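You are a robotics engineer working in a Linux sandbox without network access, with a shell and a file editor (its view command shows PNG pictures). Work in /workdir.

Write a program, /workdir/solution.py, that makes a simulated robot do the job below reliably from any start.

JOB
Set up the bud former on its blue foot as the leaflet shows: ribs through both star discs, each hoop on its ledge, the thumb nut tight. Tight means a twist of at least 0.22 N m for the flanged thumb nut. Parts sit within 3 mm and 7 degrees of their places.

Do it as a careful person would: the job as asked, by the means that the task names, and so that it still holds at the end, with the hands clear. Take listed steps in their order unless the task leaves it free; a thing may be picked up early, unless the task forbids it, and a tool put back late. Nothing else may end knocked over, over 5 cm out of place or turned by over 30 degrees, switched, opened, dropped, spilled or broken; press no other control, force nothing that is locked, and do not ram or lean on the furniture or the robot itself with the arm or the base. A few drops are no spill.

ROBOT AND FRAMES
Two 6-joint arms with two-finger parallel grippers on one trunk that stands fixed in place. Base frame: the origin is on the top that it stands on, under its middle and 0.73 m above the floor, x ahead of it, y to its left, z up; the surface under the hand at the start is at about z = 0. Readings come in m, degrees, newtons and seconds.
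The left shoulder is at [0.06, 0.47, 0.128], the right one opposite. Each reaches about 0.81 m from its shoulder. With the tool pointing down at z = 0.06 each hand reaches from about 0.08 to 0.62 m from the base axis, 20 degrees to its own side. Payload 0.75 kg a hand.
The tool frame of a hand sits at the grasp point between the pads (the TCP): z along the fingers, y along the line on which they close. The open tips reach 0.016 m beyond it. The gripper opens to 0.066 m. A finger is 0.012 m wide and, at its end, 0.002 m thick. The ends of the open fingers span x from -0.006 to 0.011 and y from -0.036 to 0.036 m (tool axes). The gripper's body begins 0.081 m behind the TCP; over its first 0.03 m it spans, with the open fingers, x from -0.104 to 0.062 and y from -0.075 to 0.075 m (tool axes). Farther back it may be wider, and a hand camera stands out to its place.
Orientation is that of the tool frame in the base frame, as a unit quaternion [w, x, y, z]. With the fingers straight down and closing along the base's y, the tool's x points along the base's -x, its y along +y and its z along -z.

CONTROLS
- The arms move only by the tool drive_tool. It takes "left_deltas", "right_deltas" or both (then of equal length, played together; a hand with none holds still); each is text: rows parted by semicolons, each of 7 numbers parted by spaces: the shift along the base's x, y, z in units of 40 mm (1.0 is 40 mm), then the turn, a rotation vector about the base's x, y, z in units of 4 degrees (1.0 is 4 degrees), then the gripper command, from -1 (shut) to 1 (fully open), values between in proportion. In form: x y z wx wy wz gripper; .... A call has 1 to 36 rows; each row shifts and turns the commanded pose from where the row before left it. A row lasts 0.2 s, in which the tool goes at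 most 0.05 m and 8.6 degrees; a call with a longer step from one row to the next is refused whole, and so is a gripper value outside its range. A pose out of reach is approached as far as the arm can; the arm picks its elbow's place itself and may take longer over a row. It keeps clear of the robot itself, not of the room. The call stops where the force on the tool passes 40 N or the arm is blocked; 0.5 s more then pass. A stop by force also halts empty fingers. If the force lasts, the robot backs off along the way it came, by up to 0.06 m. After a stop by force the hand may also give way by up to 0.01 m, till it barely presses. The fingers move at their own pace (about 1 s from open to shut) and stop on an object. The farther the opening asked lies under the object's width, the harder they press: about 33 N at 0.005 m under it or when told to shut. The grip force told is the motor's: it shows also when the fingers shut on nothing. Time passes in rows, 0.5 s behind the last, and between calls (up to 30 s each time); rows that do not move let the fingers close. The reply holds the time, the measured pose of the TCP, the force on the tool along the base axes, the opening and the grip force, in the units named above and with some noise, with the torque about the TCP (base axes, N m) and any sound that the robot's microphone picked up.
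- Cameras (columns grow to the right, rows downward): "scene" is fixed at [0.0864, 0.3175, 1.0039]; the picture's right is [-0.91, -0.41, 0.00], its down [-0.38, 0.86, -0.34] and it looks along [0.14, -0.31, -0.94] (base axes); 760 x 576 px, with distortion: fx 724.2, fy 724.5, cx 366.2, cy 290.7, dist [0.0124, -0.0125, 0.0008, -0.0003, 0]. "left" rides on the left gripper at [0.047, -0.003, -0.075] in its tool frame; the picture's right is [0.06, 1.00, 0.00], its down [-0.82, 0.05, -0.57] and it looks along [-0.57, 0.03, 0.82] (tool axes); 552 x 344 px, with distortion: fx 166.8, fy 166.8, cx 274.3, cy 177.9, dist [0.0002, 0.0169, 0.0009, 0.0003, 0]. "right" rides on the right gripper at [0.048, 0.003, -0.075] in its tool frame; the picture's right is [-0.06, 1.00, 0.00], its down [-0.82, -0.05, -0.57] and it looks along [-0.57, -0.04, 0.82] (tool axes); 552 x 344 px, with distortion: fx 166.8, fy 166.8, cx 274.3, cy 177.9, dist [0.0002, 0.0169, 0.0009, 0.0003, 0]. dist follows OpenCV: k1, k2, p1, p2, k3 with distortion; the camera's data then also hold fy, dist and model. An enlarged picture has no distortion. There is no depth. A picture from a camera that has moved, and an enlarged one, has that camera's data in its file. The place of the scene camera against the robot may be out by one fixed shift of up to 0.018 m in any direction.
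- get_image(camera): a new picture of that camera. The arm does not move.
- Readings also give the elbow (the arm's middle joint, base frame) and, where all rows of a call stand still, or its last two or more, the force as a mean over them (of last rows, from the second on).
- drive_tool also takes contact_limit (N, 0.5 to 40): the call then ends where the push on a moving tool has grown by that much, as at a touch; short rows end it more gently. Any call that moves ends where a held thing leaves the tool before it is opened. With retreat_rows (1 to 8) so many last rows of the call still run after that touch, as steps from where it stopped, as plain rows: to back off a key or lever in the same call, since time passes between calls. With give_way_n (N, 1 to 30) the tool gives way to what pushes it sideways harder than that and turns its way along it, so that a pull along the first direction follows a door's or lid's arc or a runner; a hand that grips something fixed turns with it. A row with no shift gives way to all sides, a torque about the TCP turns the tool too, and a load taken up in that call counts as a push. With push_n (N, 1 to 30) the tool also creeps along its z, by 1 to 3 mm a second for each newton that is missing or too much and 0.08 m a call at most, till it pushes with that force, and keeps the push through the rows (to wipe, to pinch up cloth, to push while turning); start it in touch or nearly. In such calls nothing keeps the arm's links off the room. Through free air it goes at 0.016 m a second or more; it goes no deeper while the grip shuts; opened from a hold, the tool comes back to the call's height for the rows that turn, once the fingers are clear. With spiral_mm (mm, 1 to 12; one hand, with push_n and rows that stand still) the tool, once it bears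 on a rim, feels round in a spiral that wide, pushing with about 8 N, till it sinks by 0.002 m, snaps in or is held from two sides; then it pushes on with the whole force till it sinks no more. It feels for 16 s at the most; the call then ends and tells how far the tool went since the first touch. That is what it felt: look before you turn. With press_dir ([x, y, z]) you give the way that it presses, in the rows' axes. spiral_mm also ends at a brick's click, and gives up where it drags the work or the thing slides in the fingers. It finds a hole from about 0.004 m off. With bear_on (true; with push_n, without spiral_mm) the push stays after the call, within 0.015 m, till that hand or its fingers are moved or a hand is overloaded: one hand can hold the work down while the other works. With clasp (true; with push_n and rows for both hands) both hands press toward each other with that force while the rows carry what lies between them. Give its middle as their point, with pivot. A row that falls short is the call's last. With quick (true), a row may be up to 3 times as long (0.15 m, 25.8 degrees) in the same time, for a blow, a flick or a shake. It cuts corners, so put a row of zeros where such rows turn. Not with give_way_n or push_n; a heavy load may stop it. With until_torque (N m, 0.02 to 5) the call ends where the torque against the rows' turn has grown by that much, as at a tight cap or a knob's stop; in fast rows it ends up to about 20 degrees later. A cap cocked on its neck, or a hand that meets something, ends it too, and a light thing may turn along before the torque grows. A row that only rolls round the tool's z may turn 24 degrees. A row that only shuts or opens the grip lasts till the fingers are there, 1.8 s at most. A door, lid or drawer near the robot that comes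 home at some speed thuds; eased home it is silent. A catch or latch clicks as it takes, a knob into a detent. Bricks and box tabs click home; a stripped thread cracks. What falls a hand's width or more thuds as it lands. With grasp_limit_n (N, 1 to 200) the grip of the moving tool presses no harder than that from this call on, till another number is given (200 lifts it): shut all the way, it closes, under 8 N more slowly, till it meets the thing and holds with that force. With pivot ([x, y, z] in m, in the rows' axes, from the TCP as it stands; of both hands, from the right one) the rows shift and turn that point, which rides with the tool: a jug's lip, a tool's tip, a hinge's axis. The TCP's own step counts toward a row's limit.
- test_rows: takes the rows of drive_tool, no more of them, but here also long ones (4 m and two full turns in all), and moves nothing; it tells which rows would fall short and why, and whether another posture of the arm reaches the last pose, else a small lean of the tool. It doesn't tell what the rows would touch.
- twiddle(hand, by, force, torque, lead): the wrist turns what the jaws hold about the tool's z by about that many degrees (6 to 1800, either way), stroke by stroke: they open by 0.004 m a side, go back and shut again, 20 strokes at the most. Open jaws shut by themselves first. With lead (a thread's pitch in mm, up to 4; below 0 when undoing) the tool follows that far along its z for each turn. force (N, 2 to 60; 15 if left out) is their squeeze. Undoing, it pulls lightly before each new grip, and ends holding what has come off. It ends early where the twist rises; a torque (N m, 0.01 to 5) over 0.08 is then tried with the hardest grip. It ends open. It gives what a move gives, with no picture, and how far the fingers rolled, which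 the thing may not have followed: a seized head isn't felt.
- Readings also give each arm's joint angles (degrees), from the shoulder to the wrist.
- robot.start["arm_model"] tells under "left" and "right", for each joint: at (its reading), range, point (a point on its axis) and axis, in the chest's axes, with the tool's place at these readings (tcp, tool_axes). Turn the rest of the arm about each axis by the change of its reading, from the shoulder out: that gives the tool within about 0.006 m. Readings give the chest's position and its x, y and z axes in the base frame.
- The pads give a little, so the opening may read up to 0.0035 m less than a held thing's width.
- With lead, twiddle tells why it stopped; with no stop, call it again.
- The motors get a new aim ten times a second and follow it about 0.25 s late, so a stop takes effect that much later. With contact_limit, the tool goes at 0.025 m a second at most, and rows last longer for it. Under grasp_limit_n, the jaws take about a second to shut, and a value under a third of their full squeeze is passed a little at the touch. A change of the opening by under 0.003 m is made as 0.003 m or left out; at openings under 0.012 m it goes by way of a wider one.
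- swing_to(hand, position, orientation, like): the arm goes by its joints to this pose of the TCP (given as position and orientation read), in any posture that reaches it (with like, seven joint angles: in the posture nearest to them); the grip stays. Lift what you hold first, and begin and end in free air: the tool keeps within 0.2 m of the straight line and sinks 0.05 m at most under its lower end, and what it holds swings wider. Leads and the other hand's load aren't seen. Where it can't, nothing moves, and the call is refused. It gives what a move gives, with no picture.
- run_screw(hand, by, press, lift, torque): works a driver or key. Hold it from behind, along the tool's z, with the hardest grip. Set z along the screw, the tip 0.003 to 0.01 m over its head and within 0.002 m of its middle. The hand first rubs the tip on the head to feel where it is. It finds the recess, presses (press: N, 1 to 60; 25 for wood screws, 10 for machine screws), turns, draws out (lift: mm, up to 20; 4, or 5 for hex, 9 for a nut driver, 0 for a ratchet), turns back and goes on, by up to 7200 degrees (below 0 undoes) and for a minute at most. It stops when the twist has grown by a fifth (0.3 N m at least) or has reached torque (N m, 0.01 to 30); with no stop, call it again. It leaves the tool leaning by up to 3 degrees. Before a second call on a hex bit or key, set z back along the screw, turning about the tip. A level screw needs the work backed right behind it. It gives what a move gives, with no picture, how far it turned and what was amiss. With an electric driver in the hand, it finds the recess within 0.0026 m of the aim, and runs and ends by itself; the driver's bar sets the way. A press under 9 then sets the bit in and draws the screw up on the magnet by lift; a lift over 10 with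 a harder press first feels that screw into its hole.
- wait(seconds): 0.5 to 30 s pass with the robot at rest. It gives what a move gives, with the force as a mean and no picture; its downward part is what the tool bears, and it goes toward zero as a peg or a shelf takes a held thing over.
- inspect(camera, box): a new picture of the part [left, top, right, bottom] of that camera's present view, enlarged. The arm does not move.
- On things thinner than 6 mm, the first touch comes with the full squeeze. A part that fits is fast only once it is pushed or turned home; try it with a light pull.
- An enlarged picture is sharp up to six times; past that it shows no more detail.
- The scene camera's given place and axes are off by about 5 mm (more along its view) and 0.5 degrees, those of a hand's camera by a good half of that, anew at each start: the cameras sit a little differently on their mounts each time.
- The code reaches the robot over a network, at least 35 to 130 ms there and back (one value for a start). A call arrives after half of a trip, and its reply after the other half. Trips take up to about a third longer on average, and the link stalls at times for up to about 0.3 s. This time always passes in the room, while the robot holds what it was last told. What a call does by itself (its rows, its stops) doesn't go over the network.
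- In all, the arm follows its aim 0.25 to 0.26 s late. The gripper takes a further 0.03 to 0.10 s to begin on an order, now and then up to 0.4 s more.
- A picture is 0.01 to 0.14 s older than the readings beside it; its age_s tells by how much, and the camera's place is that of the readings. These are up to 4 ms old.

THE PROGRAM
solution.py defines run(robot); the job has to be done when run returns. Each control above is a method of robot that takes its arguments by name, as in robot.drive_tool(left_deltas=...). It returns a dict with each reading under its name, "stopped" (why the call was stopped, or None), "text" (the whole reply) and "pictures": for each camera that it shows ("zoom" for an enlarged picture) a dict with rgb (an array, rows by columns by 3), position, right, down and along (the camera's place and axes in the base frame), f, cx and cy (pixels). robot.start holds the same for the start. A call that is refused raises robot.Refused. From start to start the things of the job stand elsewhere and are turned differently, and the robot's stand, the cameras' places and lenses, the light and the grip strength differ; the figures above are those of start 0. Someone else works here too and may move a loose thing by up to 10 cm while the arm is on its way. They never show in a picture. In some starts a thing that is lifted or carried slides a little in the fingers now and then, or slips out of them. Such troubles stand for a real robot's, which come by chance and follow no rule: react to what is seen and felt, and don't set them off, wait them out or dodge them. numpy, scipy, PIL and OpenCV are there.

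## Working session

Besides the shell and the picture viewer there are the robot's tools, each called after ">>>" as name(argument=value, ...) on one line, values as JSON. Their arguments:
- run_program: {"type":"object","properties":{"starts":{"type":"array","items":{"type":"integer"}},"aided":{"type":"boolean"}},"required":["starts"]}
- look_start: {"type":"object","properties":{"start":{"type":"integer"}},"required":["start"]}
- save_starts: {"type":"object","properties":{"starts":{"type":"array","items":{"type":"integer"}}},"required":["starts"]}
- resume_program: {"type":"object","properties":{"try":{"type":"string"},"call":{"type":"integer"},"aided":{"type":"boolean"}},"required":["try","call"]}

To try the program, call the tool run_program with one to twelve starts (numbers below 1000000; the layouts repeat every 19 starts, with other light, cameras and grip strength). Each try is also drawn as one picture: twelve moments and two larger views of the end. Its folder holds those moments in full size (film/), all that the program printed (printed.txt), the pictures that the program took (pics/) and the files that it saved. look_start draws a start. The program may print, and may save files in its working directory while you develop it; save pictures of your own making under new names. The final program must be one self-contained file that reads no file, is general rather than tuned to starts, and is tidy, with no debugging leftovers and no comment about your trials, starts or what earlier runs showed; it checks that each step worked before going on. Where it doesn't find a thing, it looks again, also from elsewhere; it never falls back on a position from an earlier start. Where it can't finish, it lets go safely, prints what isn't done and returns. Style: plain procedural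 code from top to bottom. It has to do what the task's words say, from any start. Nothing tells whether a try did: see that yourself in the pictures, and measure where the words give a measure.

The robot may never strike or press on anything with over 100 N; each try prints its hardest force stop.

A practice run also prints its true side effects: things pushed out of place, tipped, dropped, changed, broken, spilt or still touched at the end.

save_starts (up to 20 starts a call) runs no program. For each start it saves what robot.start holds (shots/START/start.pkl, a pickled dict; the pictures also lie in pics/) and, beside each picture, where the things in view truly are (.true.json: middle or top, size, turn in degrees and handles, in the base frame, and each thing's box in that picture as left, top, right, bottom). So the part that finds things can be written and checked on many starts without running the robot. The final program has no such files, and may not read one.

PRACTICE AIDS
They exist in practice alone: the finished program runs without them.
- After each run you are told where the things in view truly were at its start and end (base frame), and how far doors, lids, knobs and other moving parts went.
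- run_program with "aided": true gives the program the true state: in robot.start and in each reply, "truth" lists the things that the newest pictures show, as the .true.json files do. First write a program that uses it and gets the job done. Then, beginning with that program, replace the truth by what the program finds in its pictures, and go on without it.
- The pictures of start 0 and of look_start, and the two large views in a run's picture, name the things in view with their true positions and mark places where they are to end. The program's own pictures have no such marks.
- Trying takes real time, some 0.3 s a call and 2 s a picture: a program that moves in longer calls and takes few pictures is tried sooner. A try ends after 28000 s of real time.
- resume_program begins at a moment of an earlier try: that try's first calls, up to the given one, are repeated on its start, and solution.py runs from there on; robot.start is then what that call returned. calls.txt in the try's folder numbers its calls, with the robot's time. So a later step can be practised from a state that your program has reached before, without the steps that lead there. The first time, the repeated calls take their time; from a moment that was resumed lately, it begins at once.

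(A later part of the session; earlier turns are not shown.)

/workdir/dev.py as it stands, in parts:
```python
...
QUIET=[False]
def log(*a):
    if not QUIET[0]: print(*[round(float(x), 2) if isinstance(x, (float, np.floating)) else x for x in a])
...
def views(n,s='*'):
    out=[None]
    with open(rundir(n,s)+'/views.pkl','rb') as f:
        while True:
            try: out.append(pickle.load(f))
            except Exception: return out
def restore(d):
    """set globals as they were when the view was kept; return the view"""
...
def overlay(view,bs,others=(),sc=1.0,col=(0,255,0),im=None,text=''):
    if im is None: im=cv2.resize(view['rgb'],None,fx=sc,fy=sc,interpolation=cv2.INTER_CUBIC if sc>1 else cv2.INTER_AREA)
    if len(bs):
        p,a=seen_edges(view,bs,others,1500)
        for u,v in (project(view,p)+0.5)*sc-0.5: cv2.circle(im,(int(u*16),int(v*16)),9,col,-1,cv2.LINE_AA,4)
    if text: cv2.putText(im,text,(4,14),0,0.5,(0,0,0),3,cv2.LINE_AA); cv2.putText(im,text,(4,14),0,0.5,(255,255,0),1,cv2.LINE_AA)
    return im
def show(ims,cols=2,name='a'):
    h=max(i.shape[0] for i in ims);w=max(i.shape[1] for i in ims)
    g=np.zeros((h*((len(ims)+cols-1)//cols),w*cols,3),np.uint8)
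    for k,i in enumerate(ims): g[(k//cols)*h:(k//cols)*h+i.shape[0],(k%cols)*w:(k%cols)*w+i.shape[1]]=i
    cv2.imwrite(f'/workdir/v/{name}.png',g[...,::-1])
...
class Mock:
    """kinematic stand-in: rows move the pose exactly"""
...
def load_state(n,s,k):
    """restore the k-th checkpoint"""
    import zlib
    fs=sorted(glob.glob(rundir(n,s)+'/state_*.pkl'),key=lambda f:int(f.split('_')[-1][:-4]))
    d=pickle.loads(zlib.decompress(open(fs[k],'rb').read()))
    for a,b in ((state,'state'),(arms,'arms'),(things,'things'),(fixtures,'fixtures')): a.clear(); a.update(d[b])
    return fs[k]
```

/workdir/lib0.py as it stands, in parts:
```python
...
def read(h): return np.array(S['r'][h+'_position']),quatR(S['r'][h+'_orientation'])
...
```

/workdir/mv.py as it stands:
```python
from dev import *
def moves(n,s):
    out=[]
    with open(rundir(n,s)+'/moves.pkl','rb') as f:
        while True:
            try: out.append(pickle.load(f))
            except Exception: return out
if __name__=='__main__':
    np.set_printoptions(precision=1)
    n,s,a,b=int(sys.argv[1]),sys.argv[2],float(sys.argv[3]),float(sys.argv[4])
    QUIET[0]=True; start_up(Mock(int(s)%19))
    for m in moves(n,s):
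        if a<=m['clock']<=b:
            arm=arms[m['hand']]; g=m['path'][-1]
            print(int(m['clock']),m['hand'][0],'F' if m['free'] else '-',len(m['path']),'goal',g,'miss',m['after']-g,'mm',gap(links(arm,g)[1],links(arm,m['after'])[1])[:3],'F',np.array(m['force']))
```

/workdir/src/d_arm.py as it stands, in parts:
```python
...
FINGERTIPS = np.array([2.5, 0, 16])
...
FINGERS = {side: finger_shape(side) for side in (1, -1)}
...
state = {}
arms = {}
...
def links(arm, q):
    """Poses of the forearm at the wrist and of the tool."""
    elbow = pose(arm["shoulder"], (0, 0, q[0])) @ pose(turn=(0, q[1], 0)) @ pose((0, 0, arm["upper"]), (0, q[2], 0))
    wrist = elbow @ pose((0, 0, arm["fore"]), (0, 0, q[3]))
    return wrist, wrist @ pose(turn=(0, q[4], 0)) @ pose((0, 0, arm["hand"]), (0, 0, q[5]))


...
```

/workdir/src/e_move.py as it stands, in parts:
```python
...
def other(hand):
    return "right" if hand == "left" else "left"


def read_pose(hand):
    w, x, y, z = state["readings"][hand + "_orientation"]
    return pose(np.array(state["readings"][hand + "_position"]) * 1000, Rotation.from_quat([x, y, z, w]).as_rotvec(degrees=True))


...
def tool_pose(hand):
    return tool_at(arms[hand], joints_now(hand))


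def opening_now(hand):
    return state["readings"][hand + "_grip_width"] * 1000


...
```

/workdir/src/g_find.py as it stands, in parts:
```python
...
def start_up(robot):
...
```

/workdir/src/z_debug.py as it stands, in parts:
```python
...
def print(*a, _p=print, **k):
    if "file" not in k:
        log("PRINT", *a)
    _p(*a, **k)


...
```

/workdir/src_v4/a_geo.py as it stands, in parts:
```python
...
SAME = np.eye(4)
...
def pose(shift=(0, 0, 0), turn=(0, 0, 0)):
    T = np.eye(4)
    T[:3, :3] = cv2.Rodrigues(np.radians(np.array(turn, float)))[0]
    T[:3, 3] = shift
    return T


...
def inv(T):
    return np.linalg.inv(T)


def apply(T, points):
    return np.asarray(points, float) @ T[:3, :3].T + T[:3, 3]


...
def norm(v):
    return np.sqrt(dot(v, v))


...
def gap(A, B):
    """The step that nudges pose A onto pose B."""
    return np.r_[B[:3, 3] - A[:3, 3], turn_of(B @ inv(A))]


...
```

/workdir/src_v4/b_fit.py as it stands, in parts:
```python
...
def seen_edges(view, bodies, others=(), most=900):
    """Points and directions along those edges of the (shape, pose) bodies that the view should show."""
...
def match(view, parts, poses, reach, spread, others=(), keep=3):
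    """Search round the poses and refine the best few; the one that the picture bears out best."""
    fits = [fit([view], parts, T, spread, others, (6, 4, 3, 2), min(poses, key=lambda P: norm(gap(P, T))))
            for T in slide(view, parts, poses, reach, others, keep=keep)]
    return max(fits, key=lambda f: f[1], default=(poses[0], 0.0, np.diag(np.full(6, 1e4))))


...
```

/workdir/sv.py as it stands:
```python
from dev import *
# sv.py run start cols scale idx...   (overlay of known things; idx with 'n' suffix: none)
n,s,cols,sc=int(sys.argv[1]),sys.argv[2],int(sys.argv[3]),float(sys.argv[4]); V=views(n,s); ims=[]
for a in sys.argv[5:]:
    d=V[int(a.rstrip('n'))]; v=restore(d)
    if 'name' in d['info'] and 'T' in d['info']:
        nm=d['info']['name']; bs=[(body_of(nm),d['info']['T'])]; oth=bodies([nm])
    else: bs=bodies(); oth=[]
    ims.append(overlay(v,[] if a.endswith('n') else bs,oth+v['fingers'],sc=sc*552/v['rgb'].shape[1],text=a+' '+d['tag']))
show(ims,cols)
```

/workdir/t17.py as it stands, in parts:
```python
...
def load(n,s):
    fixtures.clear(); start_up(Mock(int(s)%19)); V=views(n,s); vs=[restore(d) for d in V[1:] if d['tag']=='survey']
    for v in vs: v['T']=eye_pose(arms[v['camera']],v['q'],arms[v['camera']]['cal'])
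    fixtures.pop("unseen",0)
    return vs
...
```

```bash
cd /workdir && grep -E " pic " runs/028_start126/log.txt | awk '$1>1630 {printf "%d:%s:%s ", $1,$4,$5}'; echo; python3 mv.py 28 126 1636 1740; sed -n '1,3p' runs/028_start126/calls.txt; awk '$0 ~ /t ?= ?16[3-9][0-9]|16[3-9][0-9]\./' runs/028_start126/calls.txt | cut -c1-220 | head -30
```

```text
1638:297:foot 1638:298:sight 1666:299:mishap 1688:300:foot 1688:301:sight 1720:302:foot 1720:303:sight 1735:304:mishap 1756:305:foot 1756:306:sight 1789:307:foot 1789:308:sight 1803:309:mishap 1823:310:foot 1823:311:sight 1853:312:foot 1853:313:sight 
1636 l - 36 goal [ -58.    35.2   54.3    1.7   89.9 -137.8] miss [ 0.1  0.  -0.2  0.   0.  -0. ] mm [ 1.2 -0.1  1.2] F [ 4.5 -7.1  4.1]
1638 l - 6 goal [ -58.    26.5   64.4    1.7   78.5 -137.8] miss [-0.  -0.1  0.1 -0.1 -0.3 -0.1] mm [-0.2 -0.5  0.5] F [ 4.5 -7.9  3.1]
1641 l F 9 goal [ -58.1   35.1   54.7    1.7   89.7 -137.8] miss [ 0.1  0.  -0.1 -0.   0.1  0. ] mm [0.8 0.4 0.2] F [  5.5 -10.5   3.6]
1667 l - 2 goal [-56.6  35.1  54.7   3.2  88.6 107.9] miss [ 0.  0. -0. -0. -0.  0.] mm [ 0.1 -0.1 -0.1] F [ 2.  -1.2 -1.5]
1672 l - 13 goal [-56.8  35.9  44.7   3.1  97.9 107.9] miss [-0.3  0.2  0.3 -0.   0.2 -0.4] mm [-2.9 -0.7 -3.4] F [ 1.9 -2.8  1. ]
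1679 l F 27 goal [-57.5   9.4  67.1   1.5  87.9  -2.2] miss [-0.2 -0.8  1.3 -0.4 -1.3 -0.3] mm [-3.1 -0.8 -1.3] F [ 0.8 -2.5 -0.1]
1688 l F 30 goal [ -58.7   23.1   68.4    1.7   73.9 -137.8] miss [-0.3 -0.2  0.7  0.3 -1.3 -0.3] mm [-0.8 -2.4 -1.3] F [ 0.2 -3.3  1.7]
1692 l F 11 goal [ -58.7   35.3   54.4    1.7   89.7 -137.8] miss [-0.1 -0.1 -0.4  0.1  0.4  0.2] mm [-0.5 -0.3  3.4] F [-7.1 12.2 -6.6]
1694 l - 4 goal [ -58.7   30.2   60.3    1.7   82.9 -137.8] miss [-0.1 -0.   0.  -0.1 -0.4  0. ] mm [-0.7 -1.7  0.1] F [ 1.5 -2.9  0. ]
1696 l F 6 goal [ -58.7   35.3   54.4    1.7   89.7 -137.8] miss [-0.1  0.4 -0.6  0.1  0.2 -0.1] mm [ 0.6 -1.6 -0.6] F [ 1.9 -3.8  1.2]
1708 l - 2 goal [ -58.9   35.5   54.3    1.7   89.7 -102.9] miss [ 0.1 -0.1  0.1 -0.1 -0.1 -0.2] mm [-0.  0.  0.] F [-2.8  3.5 -0.4]
1717 l - 36 goal [ -58.7   35.3   54.4    1.7   89.7 -137.8] miss [ 0.   0.1  0.  -0.1 -0.1 -0. ] mm [-0.1 -0.5 -1. ] F [ 4.2 -8.2  3.8]
1720 l - 7 goal [ -58.7   26.6   64.5    1.7   78.3 -137.8] miss [ 0.   0.2 -0.1 -0.2 -0.1  0.3] mm [ 0.2 -1.1 -1.6] F [-0.3  0.  -1. ]
1723 l F 8 goal [ -58.5   35.3   54.4    1.7   89.7 -137.8] miss [ 0.2  0.3  0.2 -0.2 -0.1  0.2] mm [ 0.7  0.9 -3.7] F [-0.8  0.3 -1.3]
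1725 l - 5 goal [ -58.5   30.2   60.3    1.7   82.9 -137.8] miss [-0.  -0.1 -0.3 -0.1  0.  -0.2] mm [ 0.  -0.9  2.5] F [ 2.7 -6.4  2.3]
1727 l F 6 goal [ -58.5   35.3   54.4    1.7   89.7 -137.8] miss [ 0.1  0.1  0.1 -0.3 -0.1  0.4] mm [ 0.1 -0.  -1.2] F [ 0.  -0.1 -0.8]
1737 l - 2 goal [-59.1  35.5  54.1   0.8  90.4 -61.1] miss [-0.  -0.   0.1 -0.  -0.1 -0. ] mm [-0.1  0.  -0.3] F [ 6.3 -9.9  5.6]
1 4.7 s drive_tool
2 7.9 s drive_tool
3 8.7 s drive_tool
726 1635.5 s drive_tool
727 1636.4 s drive_tool
728 1638.6 s drive_tool
729 1638.7 s inspect
730 1641.8 s drive_tool
731 1643.0 s drive_tool
732 1650.8 s drive_tool
733 1659.4 s drive_tool
734 1666.4 s drive_tool
735 1666.5 s inspect
736 1667.9 s drive_tool
737 1669.3 s drive_tool
738 1672.9 s drive_tool
739 1679.4 s drive_tool
740 1679.5 s inspect
741 1681.7 s drive_tool
742 1688.8 s drive_tool
743 1688.9 s inspect
744 1692.5 s drive_tool
745 1694.3 s drive_tool
746 1696.5 s drive_tool
747 1698.2 s drive_tool
```

```bash
cd /workdir && python3 sv.py 28 126 3 0.8 298 299n 301 303 304n 306 308 309n 313; cat runs/028_start126/printed.txt | head -20; for f in runs/02[6-8]_*/log.txt; do grep -E "STOP|twists" $f | cut -c1-30,75-120,150-200 | sed "s|^|${f:5:12} |"; done | head -60
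```

```text
Mishap: the left hand was stopped: stopped in row 27 (left hand): the held thing left the tool; the commanded pose is now the measured one
Mishap: the left hand was stopped: stopped in row 32 (left hand): the held thing left the tool; the commanded pose is now the measured one
Mishap: the left hand was stopped: stopped in row 19 (left hand): the held thing left the tool; the commanded pose is now the measured one
The bud former is set up and its nut is tight.
027_start2/l 1750.4 4138 STOP the right han): the held thing left the tool; the commanded 157.24 -0.01
027_start2/l 1783.6 4210 STOP the right han): the torque grew by the amount asked; the cored one 156.57 0.0
027_start2/l 1788.4 4237 twists [0.   0.   
027_start2/l 1814.8 4287 STOP the right han): the torque grew by the amount asked; the cored one 158.69 0.03
027_start2/l 1819.6 4313 twists [0.   0.   
028_start114 1737.3 3385 STOP the right han): the torque grew by the amount asked; the cored one 156.66 0.07
028_start114 1740.8 3399 twists [0.   0.   
028_start122 1559.5 3010 STOP the right han): the torque grew by the amount asked; the cored one 156.45 0.03
028_start122 1566.8 3038 twists [0.   0.   
028_start126 1666.4 3380 STOP the left hand the held thing left the tool; the commanded p57.8 -0.01
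028_start126 1702.1 3439 STOP the left hand the torque grew by the amount asked; the commd one 156.0 0.11
028_start126 1706.8 3455 twists [0.   0.   
028_start126 1735.9 3514 STOP the left hand the held thing left the tool; the commanded p58.34 0.02
028_start126 1773.0 3589 STOP the left hand the torque grew by the amount asked; the commd one 157.37 0.17
028_start126 1775.3 3600 twists [0.   0.   
028_start126 1803.7 3666 STOP the left hand the held thing left the tool; the commanded p60.35 -0.02
028_start126 1837.9 3738 STOP the left hand the torque grew by the amount asked; the commd one 157.04 0.1
028_start126 1840.2 3747 twists [0.   0.   
```

View /workdir/v/a.png

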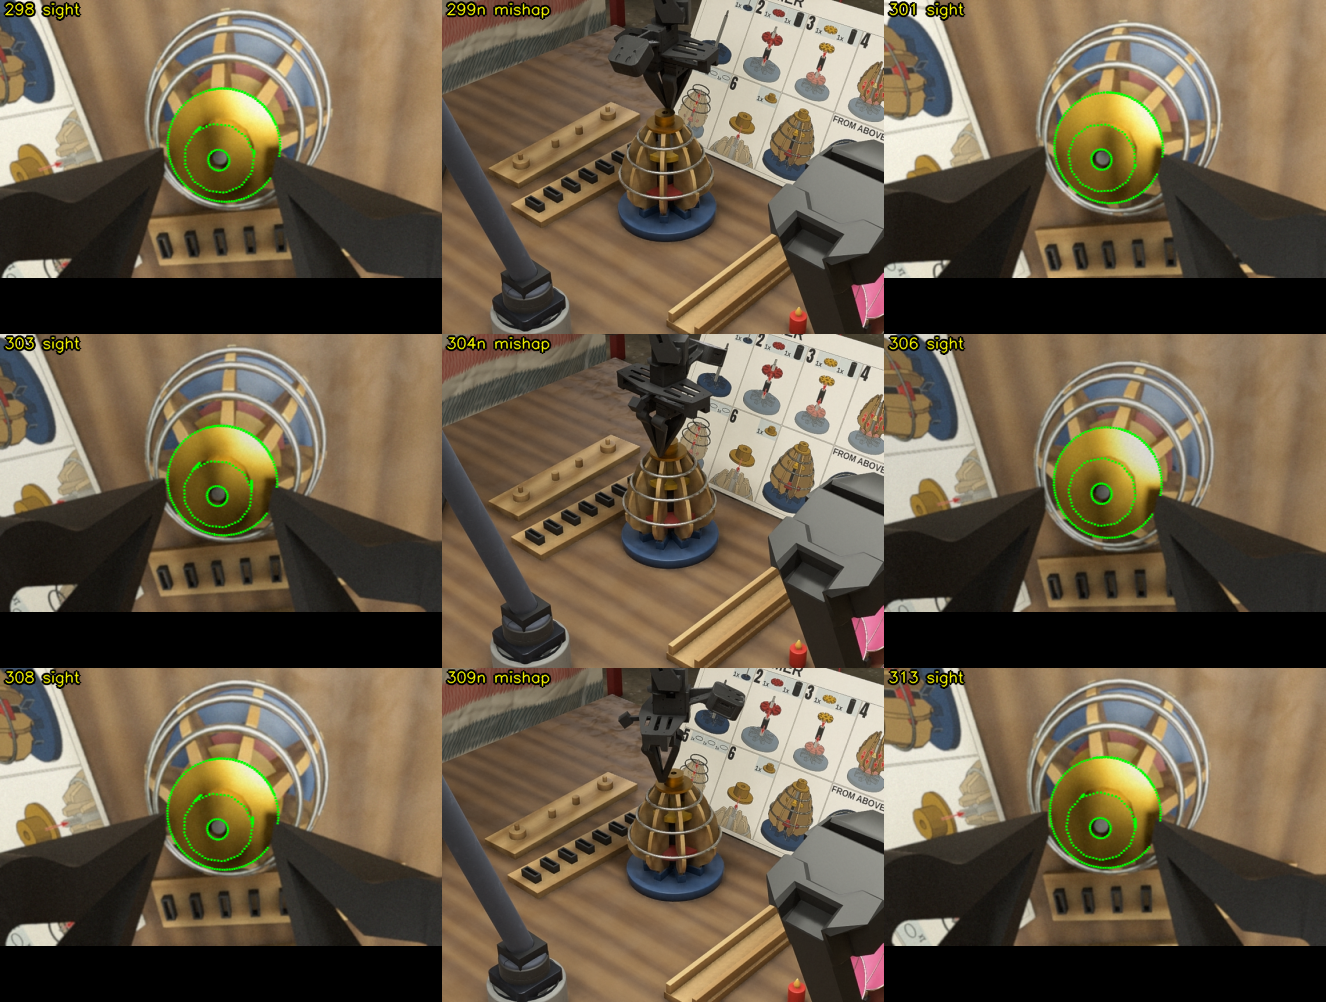

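```bash
cd /workdir; for f in runs/0*/log.txt; do grep -E "twists" $f | cut -c1-130 | sed "s|^|${f:5:12} |"; done; grep -h -i -E "twiddle|twist" runs/0*/log.txt | grep -v twists | cut -c1-330 | head -20; ls runs/028_start126; python3 -c "
import pickle;s=pickle.load(open('shots/0/start.pkl','rb'));print(s['arm_model']['left']['range'])"
```

```text
027_start2/l 1788.4 4237 twists [0.   0.   0.26 0.29 0.37 0.42]
027_start2/l 1819.6 4313 twists [0.   0.   0.3  0.32 0.39 0.43]
028_start114 1740.8 3399 twists [0.   0.   0.32 0.34 0.44]
028_start122 1566.8 3038 twists [0.   0.   0.28 0.33 0.27 0.32 0.45 0.39]
028_start126 1706.8 3455 twists [0.   0.   0.27 0.31 0.41 0.44]
028_start126 1775.3 3600 twists [0.   0.   0.39 0.37]
028_start126 1840.2 3747 twists [0.   0.   0.33 0.48]
 353.9  539 twiddle ['fingers rolled: 234.0', 'strokes: 6', 'stopped: the arm has no room for the strokes'] the arm has no room for the strokes
 403.1  597 twiddle ['fingers rolled: 210.0', 'strokes: 5', 'stopped: the arm has no room for the strokes'] the arm has no room for the strokes
 431.0  629 twiddle ['fingers rolled: 14.0', 'strokes: 3', 'stopped: the arm has no room for the strokes'] the arm has no room for the strokes
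 462.2  665 twiddle ['fingers rolled: 46.0', 'strokes: 3', 'stopped: the arm has no room for the strokes'] the arm has no room for the strokes
 512.9  725 twiddle ['fingers rolled: 24.0', 'strokes: 3', 'stopped: the arm has no room for the strokes'] the arm has no room for the strokes
 552.9  762 twiddle ['stopped: the force on the tool changed by as much as was asked; the commanded pose is now the measured one', 'fingers rolled: 1.0', 'strokes: 1'] the force on the tool changed by as much as was asked; the commanded pose is now the measured one
 581.1  787 twiddle ['stopped: the force on the tool changed by as much as was asked; the commanded pose is now the measured one', 'fingers rolled: 0.0', 'strokes: 0'] the force on the tool changed by as much as was asked; the commanded pose is now the measured one
 333.5  523 twiddle ['stopped: the force on the tool changed by as much as was asked; the commanded pose is now the measured one', 'fingers rolled: 142.0', 'strokes: 4'] the force on the tool changed by as much as was asked; the commanded pose is now the measured one
 337.7  528 twiddle ['fingers rolled: 0.0', 'strokes: 0', 'stopped: the jaws are shut, and hold nothing'] the jaws are shut, and hold nothing
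 340.2  531 twiddle ['fingers rolled: 0.0', 'strokes: 0', 'stopped: the jaws are shut, and hold nothing'] the jaws are shut, and hold nothing
 342.6  534 twiddle ['fingers rolled: 0.0', 'strokes: 0', 'stopped: the jaws are shut, and hold nothing'] the jaws are shut, and hold nothing
 345.1  538 twiddle ['fingers rolled: 0.0', 'strokes: 0', 'stopped: the jaws are shut, and hold nothing'] the jaws are shut, and hold nothing
 347.5  540 twiddle ['fingers rolled: 0.0', 'strokes: 0', 'stopped: the jaws are shut, and hold nothing'] the jaws are shut, and hold nothing
 350.0  543 twiddle ['fingers rolled: 0.0', 'strokes: 0', 'stopped: the jaws are shut, and hold nothing'] the jaws are shut, and hold nothing
 337.7  532 twiddle ['fingers rolled: 209.0', 'strokes: 5', 'stopped: the arm has no room for the strokes'] the arm has no room for the strokes
 377.6  575 twiddle ['fingers rolled: 55.0', 'strokes: 4', 'stopped: the arm has no room for the strokes'] the arm has no room for the strokes
 426.5  624 twiddle ['stopped: the force on the tool changed by as much as was asked; the commanded pose is now the measured one', 'fingers rolled: 2.0', 'strokes: 2'] the force on the tool changed by as much as was asked; the commanded pose is now the measured one
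 431.4  630 twiddle ['fingers rolled: 0.0', 'strokes: 0', 'stopped: the jaws are shut, and hold nothing'] the jaws are shut, and hold nothing
 434.0  634 twiddle ['fingers rolled: 0.0', 'strokes: 0', 'stopped: the jaws are shut, and hold nothing'] the jaws are shut, and hold nothing
 436.5  637 twiddle ['fingers rolled: 0.0', 'strokes: 0', 'stopped: the jaws are shut, and hold nothing'] the jaws are shut, and hold nothing
calls.txt
film
film.png
log.txt
moves.pkl
pics
printed.txt
solution.py
state_101.pkl
state_131.pkl
state_160.pkl
state_185.pkl
state_240.pkl
state_291.pkl
state_337.pkl
state_385.pkl
state_423.pkl
state_472.pkl
state_516.pkl
state_552.pkl
state_580.pkl
state_603.pkl
state_625.pkl
state_72.pkl
state_808.pkl
views.pkl
[[-175.0, 175.0], [-104.0, 70.0], [0.0, 0.0], [2.0, 178.0], [-175.0, 175.0], [-105.0, 126.0], [-175.0, 175.0]]
```

```bash
cd /workdir && cat > t46.py <<'E'
from dev import *
import re
for f in sorted(glob.glob('runs/02[78]_*')):
    n,s=int(f[5:8]),f.split('start')[1]
    load_state(n,s,0)
    L=open(f+'/log.txt').read().split('\n')
    grip=[l.split()[4] for l in L if ' shut ' in l][:1]
    out=[]
    for h in arms:
        a=arms[h]; r=apply(pose(a['cal'][6:9],a['cal'][9:12]),np.array(a['tips']))-FINGERTIPS
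        ys=[]; hand=None
        for i,l in enumerate(L):
            if 'PLAN rib' in l: hand='left' if 'left' in l else 'right'; first=True
            elif hand==h and ' hold ' in l and first: ys.append(float(re.findall(r'\[([^\]]*)\]',l)[0].split()[1])); first=False
        out.append(f"{h[0]} {r.mean(0)} sd{r.std(0).max():.1f} holdy {np.median(ys) if ys else 0:.1f}")
    print(f[5:],grip,*out)
E
python3 t46.py; python3 sv.py 28 121 3 0.8 $(grep " pic " runs/028_start121/log.txt | awk '$1>445 && $1<600 && ($5=="sight"){printf "%s ",$4}' | cut -d' ' -f1-9)
```

```text
027_start0 ['32.5'] l [-0.02 -0.45  0.  ] sd0.1 holdy 0.5 r [-0.1   0.33  0.34] sd0.0 holdy 0.0
027_start12 ['20.7'] l [0.32 0.55 0.09] sd0.0 holdy -0.2 r [0.69 0.02 0.22] sd0.0 holdy -0.3
027_start13 ['21.4'] l [0.82 0.03 0.43] sd0.1 holdy 1.1 r [-0.02 -0.56 -0.27] sd0.0 holdy -0.7
027_start2 ['25.1'] l [-0.28  0.13  0.01] sd0.0 holdy 0.6 r [ 0.19  0.11 -0.04] sd0.1 holdy -0.5
027_start8 ['31.5'] l [ 0.42 -0.29  0.21] sd0.1 holdy 0.1 r [ 0.09 -0.16  0.39] sd0.1 holdy 0.0
027_start9 ['23.7'] l [0.6  0.15 0.17] sd0.1 holdy -0.5 r [ 0.12 -0.54  0.09] sd0.1 holdy 0.3
028_start114 ['22.0'] l [ 0.04 -0.23  0.15] sd0.0 holdy 0.3 r [0.15 0.23 0.15] sd0.0 holdy -0.5
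028_start121 ['32.3'] l [0.33 0.2  0.42] sd0.0 holdy -1.3 r [0.57 0.21 0.51] sd0.0 holdy 0.0
028_start122 ['31.5'] l [ 0.11 -0.52  0.24] sd0.0 holdy -0.1 r [-0.16  0.07  0.26] sd0.0 holdy -0.6
028_start124 ['32.9'] l [0.43 0.09 0.21] sd0.1 holdy 0.0 r [ 0.44 -0.48  0.29] sd0.0 holdy 0.0
028_start126 ['32.8'] l [ 0.31 -0.    0.01] sd0.1 holdy 0.7 r [0.05 0.01 0.06] sd0.0 holdy -0.5
028_start127 ['23.6'] l [0.59 0.74 0.03] sd0.1 holdy -0.5 r [ 0.54 -0.42  0.07] sd0.1 holdy 0.0
028_start130 ['33.0'] l [ 0.01 -0.07  0.07] sd0.0 holdy 0.0 r [-0.06 -0.02  0.04] sd0.0 holdy 0.0
028_start132 ['28.1'] l [-0.05  0.07  0.31] sd0.5 holdy 0.0 r [ 0.14  0.23 -0.02] sd0.1 holdy 0.0
```

View /workdir/v/a.png

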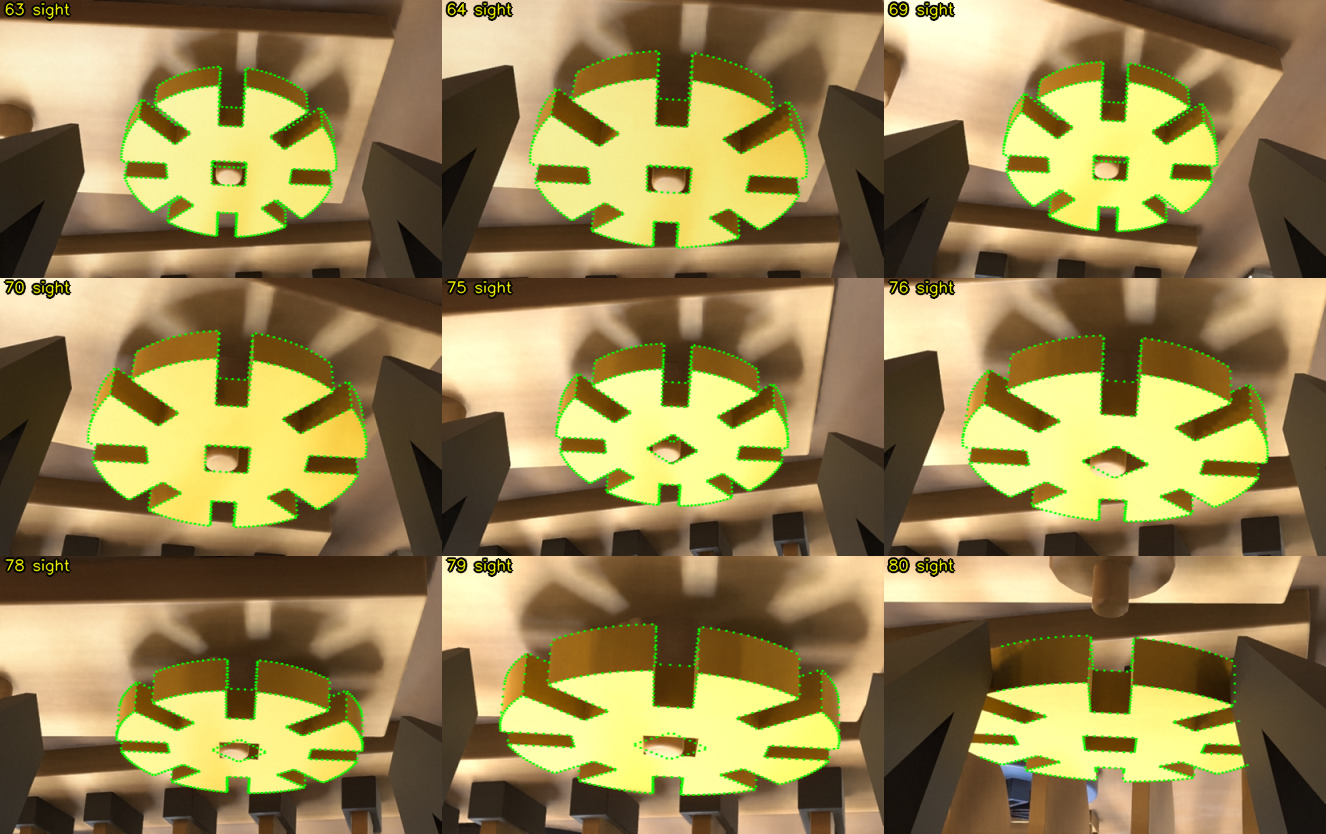

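```bash
cd /workdir && cat > t47.py <<'E'
from dev import *
QUIET[0]=True
start_up(Mock(7)); V=views(28,121); ims=[]
for k in (64,80,86,87):
    v=restore(V[k]); h=v['camera']; T=tool_pose(h)
    parts = [(body, T@pose((0, side * (opening_now(h) + 1) / 2, 0))) for side, body in FINGERS.items()]
    P=[(b,inv(T)@p) for b,p in parts]; w=dict(v,fingers=())
    F,share,_=match(w,P,[T],20,(3,3,3,.3,.3,.3))
    print(k,h,opening_now(h),share,apply(inv(T)@F,FINGERTIPS)-FINGERTIPS)
    ims.append(overlay(v,parts,(),sc=1.2,text=str(k)))
show(ims,2)
for n,s in ((28,121),(28,126),(27,13),(28,122)):
  V=views(n,s); out={}
  for d in V[40:260:3]:
    if d['tag']!='sight': continue
    v=restore(d); h=v['camera']
    if h=='scene': continue
    T=tool_pose(h); P=[(body, pose((0, side * (opening_now(h) + 1) / 2, 0))) for side, body in FINGERS.items()]
    if len(seen_edges(v,[(b,T@p) for b,p in P])[0])<40: continue
    F,share,_=match(dict(v,fingers=()),P,[T],12,(3,3,1,.3,.3,.3))
    if share>0.7: out.setdefault((h,int(opening_now(h)/14)*14,bool(arms[h]['load'])),[]).append(apply(inv(T)@F,FINGERTIPS)-FINGERTIPS)
  for k in sorted(out): print(s,k,len(out[k]),np.median(out[k],0),np.std(out[k],0))
E
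python3 t47.py
```

```text
64 left 55.7 0.9811320754716981 [ 1.3  -1.46  0.42]
80 left 39.800000000000004 0.7936507936507936 [ 1.   -1.35  0.61]
86 left 55.7 0.9117647058823529 [ 1.76 -1.37 -0.42]
87 left 55.7 0.9117647058823529 [ 1.76 -1.37 -0.42]
121 ('left', 28, False) 2 [-1.4  -0.65  1.28] [0.57 0.08 0.6 ]
121 ('left', 28, True) 1 [ 1.15 -1.33  0.68] [0. 0. 0.]
121 ('left', 42, False) 2 [ 1.53 -1.29  0.4 ] [0.22 0.17 0.01]
121 ('left', 42, True) 2 [-0.26 -1.02  0.54] [0.38 1.23 0.4 ]
121 ('right', 14, False) 1 [-1.29  1.24  2.64] [0. 0. 0.]
126 ('left', 28, False) 1 [-0.91  1.08  1.84] [0. 0. 0.]
126 ('left', 42, False) 2 [-0.42  0.87  0.91] [0.1  0.05 0.21]
126 ('left', 42, True) 1 [0.48 1.54 0.19] [0. 0. 0.]
126 ('right', 14, False) 2 [-2.35 -0.91  3.31] [0.17 0.51 0.36]
126 ('right', 56, False) 11 [-1.12  0.13 -0.83] [0.71 1.46 0.86]
13 ('left', 28, True) 1 [-0.86  1.02  1.59] [0. 0. 0.]
13 ('left', 42, False) 1 [-0.57  1.1   1.12] [0. 0. 0.]
13 ('left', 42, True) 2 [-0.38  0.99  0.59] [0.13 1.09 0.31]
13 ('right', 14, False) 2 [-3.1   2.54  3.05] [0.29 0.04 0.3 ]
13 ('right', 14, True) 2 [ 0.65 -0.29  1.53] [0.22 0.36 0.06]
13 ('right', 28, False) 4 [-0.98  0.4  -0.42] [0.64 0.54 1.09]
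122 ('left', 28, False) 1 [ 1.13 -0.57  0.81] [0. 0. 0.]
122 ('left', 42, False) 1 [-0.71  1.85  0.91] [0. 0. 0.]
122 ('left', 42, True) 1 [0.16 0.97 0.63] [0. 0. 0.]
122 ('left', 56, False) 1 [-0.83  0.44  1.57] [0. 0. 0.]
122 ('right', 14, False) 1 [-4.52 -1.42  7.4 ] [0. 0. 0.]
122 ('right', 42, False) 3 [1.46 0.69 0.88] [0.93 0.14 0.16]
122 ('right', 56, False) 2 [-2.19 -0.01  0.21] [0.23 0.33 0.6 ]
```

View /workdir/v/a.png

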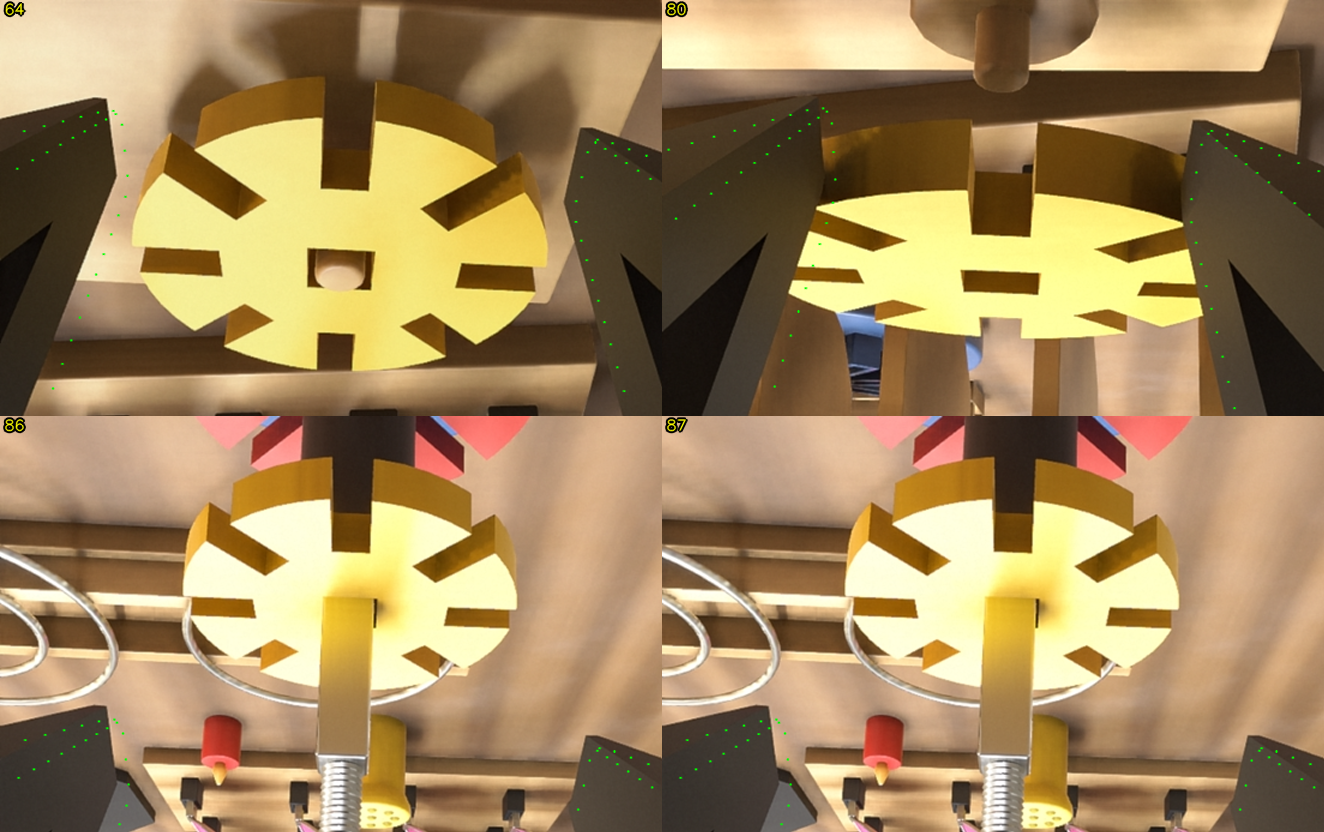

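```bash
cd /workdir && cat > t48.py <<'E'
from dev import *
QUIET[0]=True
for n,s in ((28,121),(28,126),(27,13),(28,122),(28,127)):
  V=views(n,s); out={}
  for d in V[1:]:
    if 'q' not in d: continue
    arms.update(d['arms']); state['readings']=d['readings']
    h=min(arms,key=lambda h:norm(tool_pose(h)[:3,3]-d['T'][:3,3]))
    out.setdefault(h,[]).append(gap(SAME,inv(read_pose(h))@links(arms[h],d['q'])[1]))
  for h in out: print(s,h,len(out[h]),np.median(out[h],0),np.percentile(np.abs(out[h]-np.median(out[h],0)),80,axis=0),arms[h]['mount'][:3,3])
print(d['readings'].keys(), d['readings']['left_orientation'],d['readings']['left_position'])
s=pickle.load(open('shots/0/start.pkl','rb')); print({k:v for k,v in s['pictures']['left'].items() if k!='rgb'})
E
python3 t48.py; ls runs/028_start121/pics | head -5; cat runs/028_start121/pics/$(ls runs/028_start121/pics | grep json | sed -n 5p)
```

```text
121 right 68 [-0.73  0.62 -0.22 -0.   -0.11  0.11] [0.49 1.93 0.26 0.12 0.11 0.08] [ 48.4    3.   -74.76]
121 left 120 [ 1.03 -1.3  -0.77  0.14 -0.04 -0.03] [0.46 1.11 0.69 0.1  0.08 0.08] [ 47.65  -1.9  -74.63]
126 right 137 [ 0.83 -0.64 -0.42 -0.05 -0.08  0.12] [0.42 0.26 0.63 0.06 0.08 0.07] [ 46.86   2.86 -74.94]
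126 left 167 [ 0.17  0.65 -0.21 -0.01 -0.05 -0.04] [0.9  0.67 0.37 0.1  0.09 0.06] [ 47.35  -3.6  -74.65]
13 right 245 [ 1.   -0.2   0.08 -0.02 -0.07 -0.07] [0.57 0.44 0.46 0.07 0.06 0.06] [ 46.75   2.39 -75.05]
13 left 181 [-0.78  0.05 -0.19 -0.   -0.02 -0.02] [0.89 0.68 0.34 0.07 0.06 0.06] [ 48.05  -3.8  -74.65]
122 right 141 [ 1.14 -0.45 -0.28 -0.01 -0.03  0.05] [0.82 0.66 0.49 0.09 0.08 0.07] [ 46.49   2.79 -74.65]
122 left 126 [ 0.36  0.23  0.19  0.02 -0.07  0.05] [0.89 0.84 0.44 0.08 0.06 0.07] [ 47.19  -3.79 -74.84]
127 right 121 [-0.28  0.45 -0.01  0.01 -0.08  0.01] [0.47 0.67 0.35 0.1  0.06 0.07] [ 48.     2.9  -75.05]
127 left 124 [ 0.4  -0.96 -0.39  0.02  0.05  0.01] [0.63 0.69 0.7  0.1  0.08 0.07] [ 48.05  -1.94 -75.03]
dict_keys(['stopped', 'clock', 'left_position', 'left_orientation', 'left_contact_force', 'left_torque', 'left_grip_width', 'left_finger_force', 'left_joint angles', 'left_elbow', 'right_position', 'right_orientation', 'right_contact_force', 'right_torque', 'right_grip_width', 'right_finger_force', 'right_joint angles', 'right_elbow', 'chest position', 'chest axes', 'arm_model', "left joints allow a turn about the tool's z of", "right joints allow a turn about the tool's z of", 'left_mean force', 'right_mean force']) [0.429, 0.629, 0.583, -0.284] [0.3716, 0.0537, 0.3757]
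{'position': array([0.29, 0.25, 0.34]), 'right': array([-0.06,  1.  ,  0.01]), 'down': array([0.82, 0.04, 0.57]), 'along': array([ 0.57,  0.04, -0.82]), 'f': 166.8, 'cx': 274.3, 'cy': 177.9, 'fy': 166.8, 'dist': array([0.  , 0.02, 0.  , 0.  , 0.  ]), 'model': 'radial', 'age_s': 0.035}
000_left.json
000_left.png
000_right.json
000_right.png
000_scene.json
{"position": [0.2222, -0.1747, 0.3945], "right": [-0.8435, 0.5366, 0.0229], "down": [0.3256, 0.477, 0.8163], "along": [0.4271, 0.6961, -0.5771], "f": 391.9, "cx": 272.2, "cy": 380.9, "age_s": 0.037}
```

```bash
cd /workdir && cat > t49.py <<'E'
from dev import *
QUIET[0]=True
V=views(28,122); last=None
for k,d in list(enumerate(V))[78:125]:
    if 'q' not in d: continue
    arms.update(d['arms']); state['readings']=d['readings']
    h=min(arms,key=lambda h:norm(tool_pose(h)[:3,3]-d['T'][:3,3]))
    C=links(arms[h],d['q'])[1]; R=read_pose(h)
    if last is None or norm(gap(last,C))>0: print(k,round(d['readings']['clock'],1),h,'read',R[:3,3],'cam-read (base)',C[:3,3]-R[:3,3],'(tool)',gap(SAME,inv(R)@C)[:3],'other',read_pose(other(h))[:3,3])
    last=C
print(d['readings']['left_mean force'],d['readings']["left joints allow a turn about the tool's z of"])
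E
python3 t49.py; python3 - <<'E'
import pickle,numpy as np
from scipy.spatial.transform import Rotation
np.set_printoptions(precision=2,suppress=True)
for s in range(8):
    d=pickle.load(open(f'/workdir/shots/{s}/start.pkl','rb'))
    o=[]
    for h in('left','right'):
        w,x,y,z=d[h+'_orientation']; R=Rotation.from_quat([x,y,z,w]).as_matrix()
        o+=[R.T@(d['pictures'][h]['position']-np.array(d[h+'_position']))*1000,(np.array(d['arm_model'][h]['tcp'])+d['chest position']-d[h+'_position'])*1000]
    print(s,*o)
E
```

```text
78 486.6 left read [314.5 -28.3 180.9] cam-read (base) [-0.35 -0.02 -0.93] (tool) [ 0.92 -0.03  0.39] other [ 440.7 -195.1  202.6]
79 486.6 right read [ 440.7 -195.1  202.6] cam-read (base) [ 1.23 -1.03 -1.  ] (tool) [ 1.55 -0.8  -0.71] other [314.5 -28.3 180.9]
80 486.6 right read [ 440.7 -195.1  202.6] cam-read (base) [ 1.23 -1.03 -1.  ] (tool) [ 1.55 -0.8  -0.71] other [314.5 -28.3 180.9]
81 502.9 right read [380.9  66.6 138.8] cam-read (base) [ 0.9  -1.36 -0.56] (tool) [ 1.33 -1.06 -0.27] other [344.4 465.6 252.5]
82 506.6 right read [381.1  81.4 110.8] cam-read (base) [ 0.66 -1.35 -0.76] (tool) [ 1.44 -0.86 -0.09] other [344.5 465.6 252.5]
83 513.4 right read [379.8  89.6 124.9] cam-read (base) [ 0.65 -1.56 -0.42] (tool) [ 1.47 -0.81 -0.48] other [344.8 465.9 252.3]
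84 528.8 right read [388.8 -99.9 117.8] cam-read (base) [ 1.46 -1.05 -0.8 ] (tool) [ 1.84 -0.56 -0.42] other [194.9 -40.1 231.1]
85 528.8 left read [194.9 -40.1 231.1] cam-read (base) [-0.28 -0.95 -0.91] (tool) [ 0.76 -0.96  0.54] other [388.8 -99.9 117.8]
86 528.8 left read [194.9 -40.1 231.1] cam-read (base) [-0.28 -0.95 -0.91] (tool) [ 0.76 -0.96  0.54] other [388.8 -99.9 117.8]
87 528.8 right read [388.8 -99.9 117.8] cam-read (base) [ 1.46 -1.04 -0.81] (tool) [ 1.84 -0.56 -0.42] other [194.9 -40.1 231.1]
88 537.2 left read [194.9 -40.4 230.6] cam-read (base) [-0.29 -0.22 -0.31] (tool) [ 0.41 -0.23  0.07] other [378.  -86.7 122.1]
89 537.2 left read [194.9 -40.4 230.6] cam-read (base) [-0.29 -0.22 -0.31] (tool) [ 0.41 -0.23  0.07] other [378.  -86.7 122.1]
90 537.2 left read [194.9 -40.4 230.6] cam-read (base) [-0.29 -0.22 -0.31] (tool) [ 0.41 -0.23  0.07] other [378.  -86.7 122.1]
91 537.2 right read [378.  -86.7 122.1] cam-read (base) [ 12.26 -14.24  -5.11] (tool) [17.96 -0.84 -7.47] other [194.9 -40.4 230.6]
92 544.3 left read [194.9 -40.2 230.8] cam-read (base) [-0.48 -0.24 -0.11] (tool) [ 0.44 -0.26 -0.21] other [369.3 -77.3 121.8]
93 544.3 left read [194.9 -40.2 230.8] cam-read (base) [-0.48 -0.24 -0.11] (tool) [ 0.44 -0.26 -0.21] other [369.3 -77.3 121.8]
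94 544.3 left read [194.9 -40.2 230.8] cam-read (base) [-0.48 -0.24 -0.11] (tool) [ 0.44 -0.26 -0.21] other [369.3 -77.3 121.8]
95 546.6 left read [194.9 -40.1 230.9] cam-read (base) [-0.38 -0.34 -0.11] (tool) [ 0.36 -0.35 -0.15] other [366.  -74.9 123.4]
96 546.6 left read [194.9 -40.1 230.9] cam-read (base) [-0.38 -0.34 -0.11] (tool) [ 0.36 -0.35 -0.15] other [366.  -74.9 123.4]
97 550.5 left read [194.9 -40.2 231.3] cam-read (base) [-0.38 -0.15 -0.31] (tool) [ 0.49 -0.16  0.01] other [365.6 -72.5 104.6]
98 550.5 left read [194.9 -40.2 231.3] cam-read (base) [-0.38 -0.15 -0.31] (tool) [ 0.49 -0.16  0.01] other [365.6 -72.5 104.6]
99 550.5 left read [194.9 -40.2 231.3] cam-read (base) [-0.38 -0.15 -0.31] (tool) [ 0.49 -0.16  0.01] other [365.6 -72.5 104.6]
100 558.6 right read [381.6 -88.7 143.5] cam-read (base) [ 1.71 -1.1  -0.39] (tool) [ 1.81 -0.63 -0.78] other [194.9 -40.1 231.7]
101 558.6 left read [194.9 -40.1 231.7] cam-read (base) [-0.29  0.05 -0.42] (tool) [0.48 0.03 0.15] other [381.6 -88.7 143.5]
102 558.6 left read [194.9 -40.1 231.7] cam-read (base) [-0.29  0.05 -0.42] (tool) [0.48 0.03 0.15] other [381.6 -88.7 143.5]
103 575.3 left read [340.4  84.8 155. ] cam-read (base) [-0.68 -1.82 -0.06] (tool) [ 1.75  0.67 -0.52] other [ 346.3 -464.6  249.7]
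104 579.1 left read [339.4  96.2 121.9] cam-read (base) [-0.61 -1.11 -0.34] (tool) [ 1.18  0.57 -0.03] other [ 346.1 -464.5  249.7]
105 585.8 left read [338.8 102.  138.8] cam-read (base) [-0.43 -1.44 -0.03] (tool) [ 1.4   0.4  -0.41] other [ 346.1 -464.2  249.8]
106 606.4 left read [386.7  30.3 132.2] cam-read (base) [ 0.82 -1.29 -0.24] (tool) [-0.17  1.5   0.33] other [199.7 -15.4 225.3]
107 606.4 right read [199.7 -15.4 225.3] cam-read (base) [-0.66 -0.06 -0.36] (tool) [ 0.73 -0.16 -0.09] other [386.7  30.3 132.2]
108 606.4 right read [199.7 -15.4 225.3] cam-read (base) [-0.66 -0.06 -0.36] (tool) [ 0.73 -0.16 -0.09] other [386.7  30.3 132.2]
109 606.4 left read [386.7  30.3 132.2] cam-read (base) [ 0.83 -1.2  -0.24] (tool) [-0.11  1.44  0.3 ] other [199.7 -15.4 225.3]
110 614.8 right read [199.8 -15.5 225.8] cam-read (base) [-0.19  0.09 -0.36] (tool) [0.37 0.04 0.17] other [372.2  22.1 131.3]
111 614.8 right read [199.8 -15.5 225.8] cam-read (base) [-0.19  0.09 -0.36] (tool) [0.37 0.04 0.17] other [372.2  22.1 131.3]
112 614.8 left read [372.2  22.1 131.3] cam-read (base) [15.33  7.    0.66] (tool) [14.05  5.92 -7.21] other [199.8 -15.5 225.8]
113 622.2 right read [200.  -15.5 226.5] cam-read (base) [-0.29 -0.08 -0.48] (tool) [ 0.5  -0.14  0.21] other [361.4  13.3 132. ]
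114 622.2 right read [200.  -15.5 226.5] cam-read (base) [-0.29 -0.08 -0.48] (tool) [ 0.5  -0.14  0.21] other [361.4  13.3 132. ]
115 624.7 right read [200.  -15.5 226.7] cam-read (base) [-0.3  -0.06 -0.49] (tool) [ 0.51 -0.13  0.22] other [357.5   9.1 132.9]
116 624.7 right read [200.  -15.5 226.7] cam-read (base) [-0.3  -0.06 -0.49] (tool) [ 0.51 -0.13  0.22] other [357.5   9.1 132.9]
117 624.7 right read [200.  -15.5 226.7] cam-read (base) [-0.3  -0.06 -0.49] (tool) [ 0.51 -0.13  0.22] other [357.5   9.1 132.9]
118 628.5 right read [200.  -15.5 226.9] cam-read (base) [-0.2  -0.15 -0.41] (tool) [ 0.38 -0.19  0.22] other [356.7   8.2 116.5]
119 628.5 right read [200.  -15.5 226.9] cam-read (base) [-0.2  -0.15 -0.41] (tool) [ 0.38 -0.19  0.22] other [356.7   8.2 116.5]
120 636.6 left read [368.6  18.3 161.1] cam-read (base) [ 1.86 -1.62 -0.1 ] (tool) [0.23 2.46 0.03] other [200.1 -15.7 227.4]
121 636.6 right read [200.1 -15.7 227.4] cam-read (base) [-0.22  0.11 -0.36] (tool) [0.4  0.06 0.16] other [368.6  18.3 161.1]
122 636.6 right read [200.1 -15.7 227.4] cam-read (base) [-0.22  0.11 -0.36] (tool) [0.4  0.06 0.16] other [368.6  18.3 161.1]
123 659.0 left read [302.2  85.4 155.7] cam-read (base) [-0.45 -1.45 -0.14] (tool) [ 1.42  0.44 -0.33] other [ 344.8 -464.1  249.5]
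124 662.9 left read [302.8  95.7 125.2] cam-read (base) [-1.06 -1.37  0.04] (tool) [ 1.3   1.06 -0.44] other [ 344.7 -464.1  249.4]
[2.8, -2.61, 1.13] [320.0, -20.0]
0 [ 47.15  -3.65 -74.94] [-0.1  0.4  0. ] [ 46.69   3.09 -74.96] [0.3 0.4 0. ]
1 [ 46.14  -2.5  -74.25] [ 0.   0.  -0.1] [ 47.1    3.5  -74.67] [ 0.2 -0.1  0.1]
2 [ 46.19  -2.39 -74.74] [0.  0.2 0. ] [ 47.54   3.7  -74.75] [ 0.1  0.1 -0.2]
3 [ 47.9   -1.8  -74.64] [-0.2  0.3  0. ] [ 48.64   3.3  -74.84] [0.1 0.4 0. ]
4 [ 48.89  -2.2  -74.73] [-0.3  0.3  0. ] [ 47.8    2.35 -75.05] [ 0.2 -0.1  0. ]
5 [ 46.4   -2.15 -74.83] [-0.2  0.3 -0.2] [ 47.64   3.4  -74.86] [-0.1 -0.2 -0.2]
6 [ 48.24  -1.94 -74.72] [-0.1  0.2 -0.1] [ 48.25   2.85 -74.96] [-0.1  0.3  0. ]
7 [ 47.59  -4.04 -74.95] [ 0.1 -0.1  0.2] [ 47.     2.19 -75.16] [ 0.  -0.1  0.1]
```

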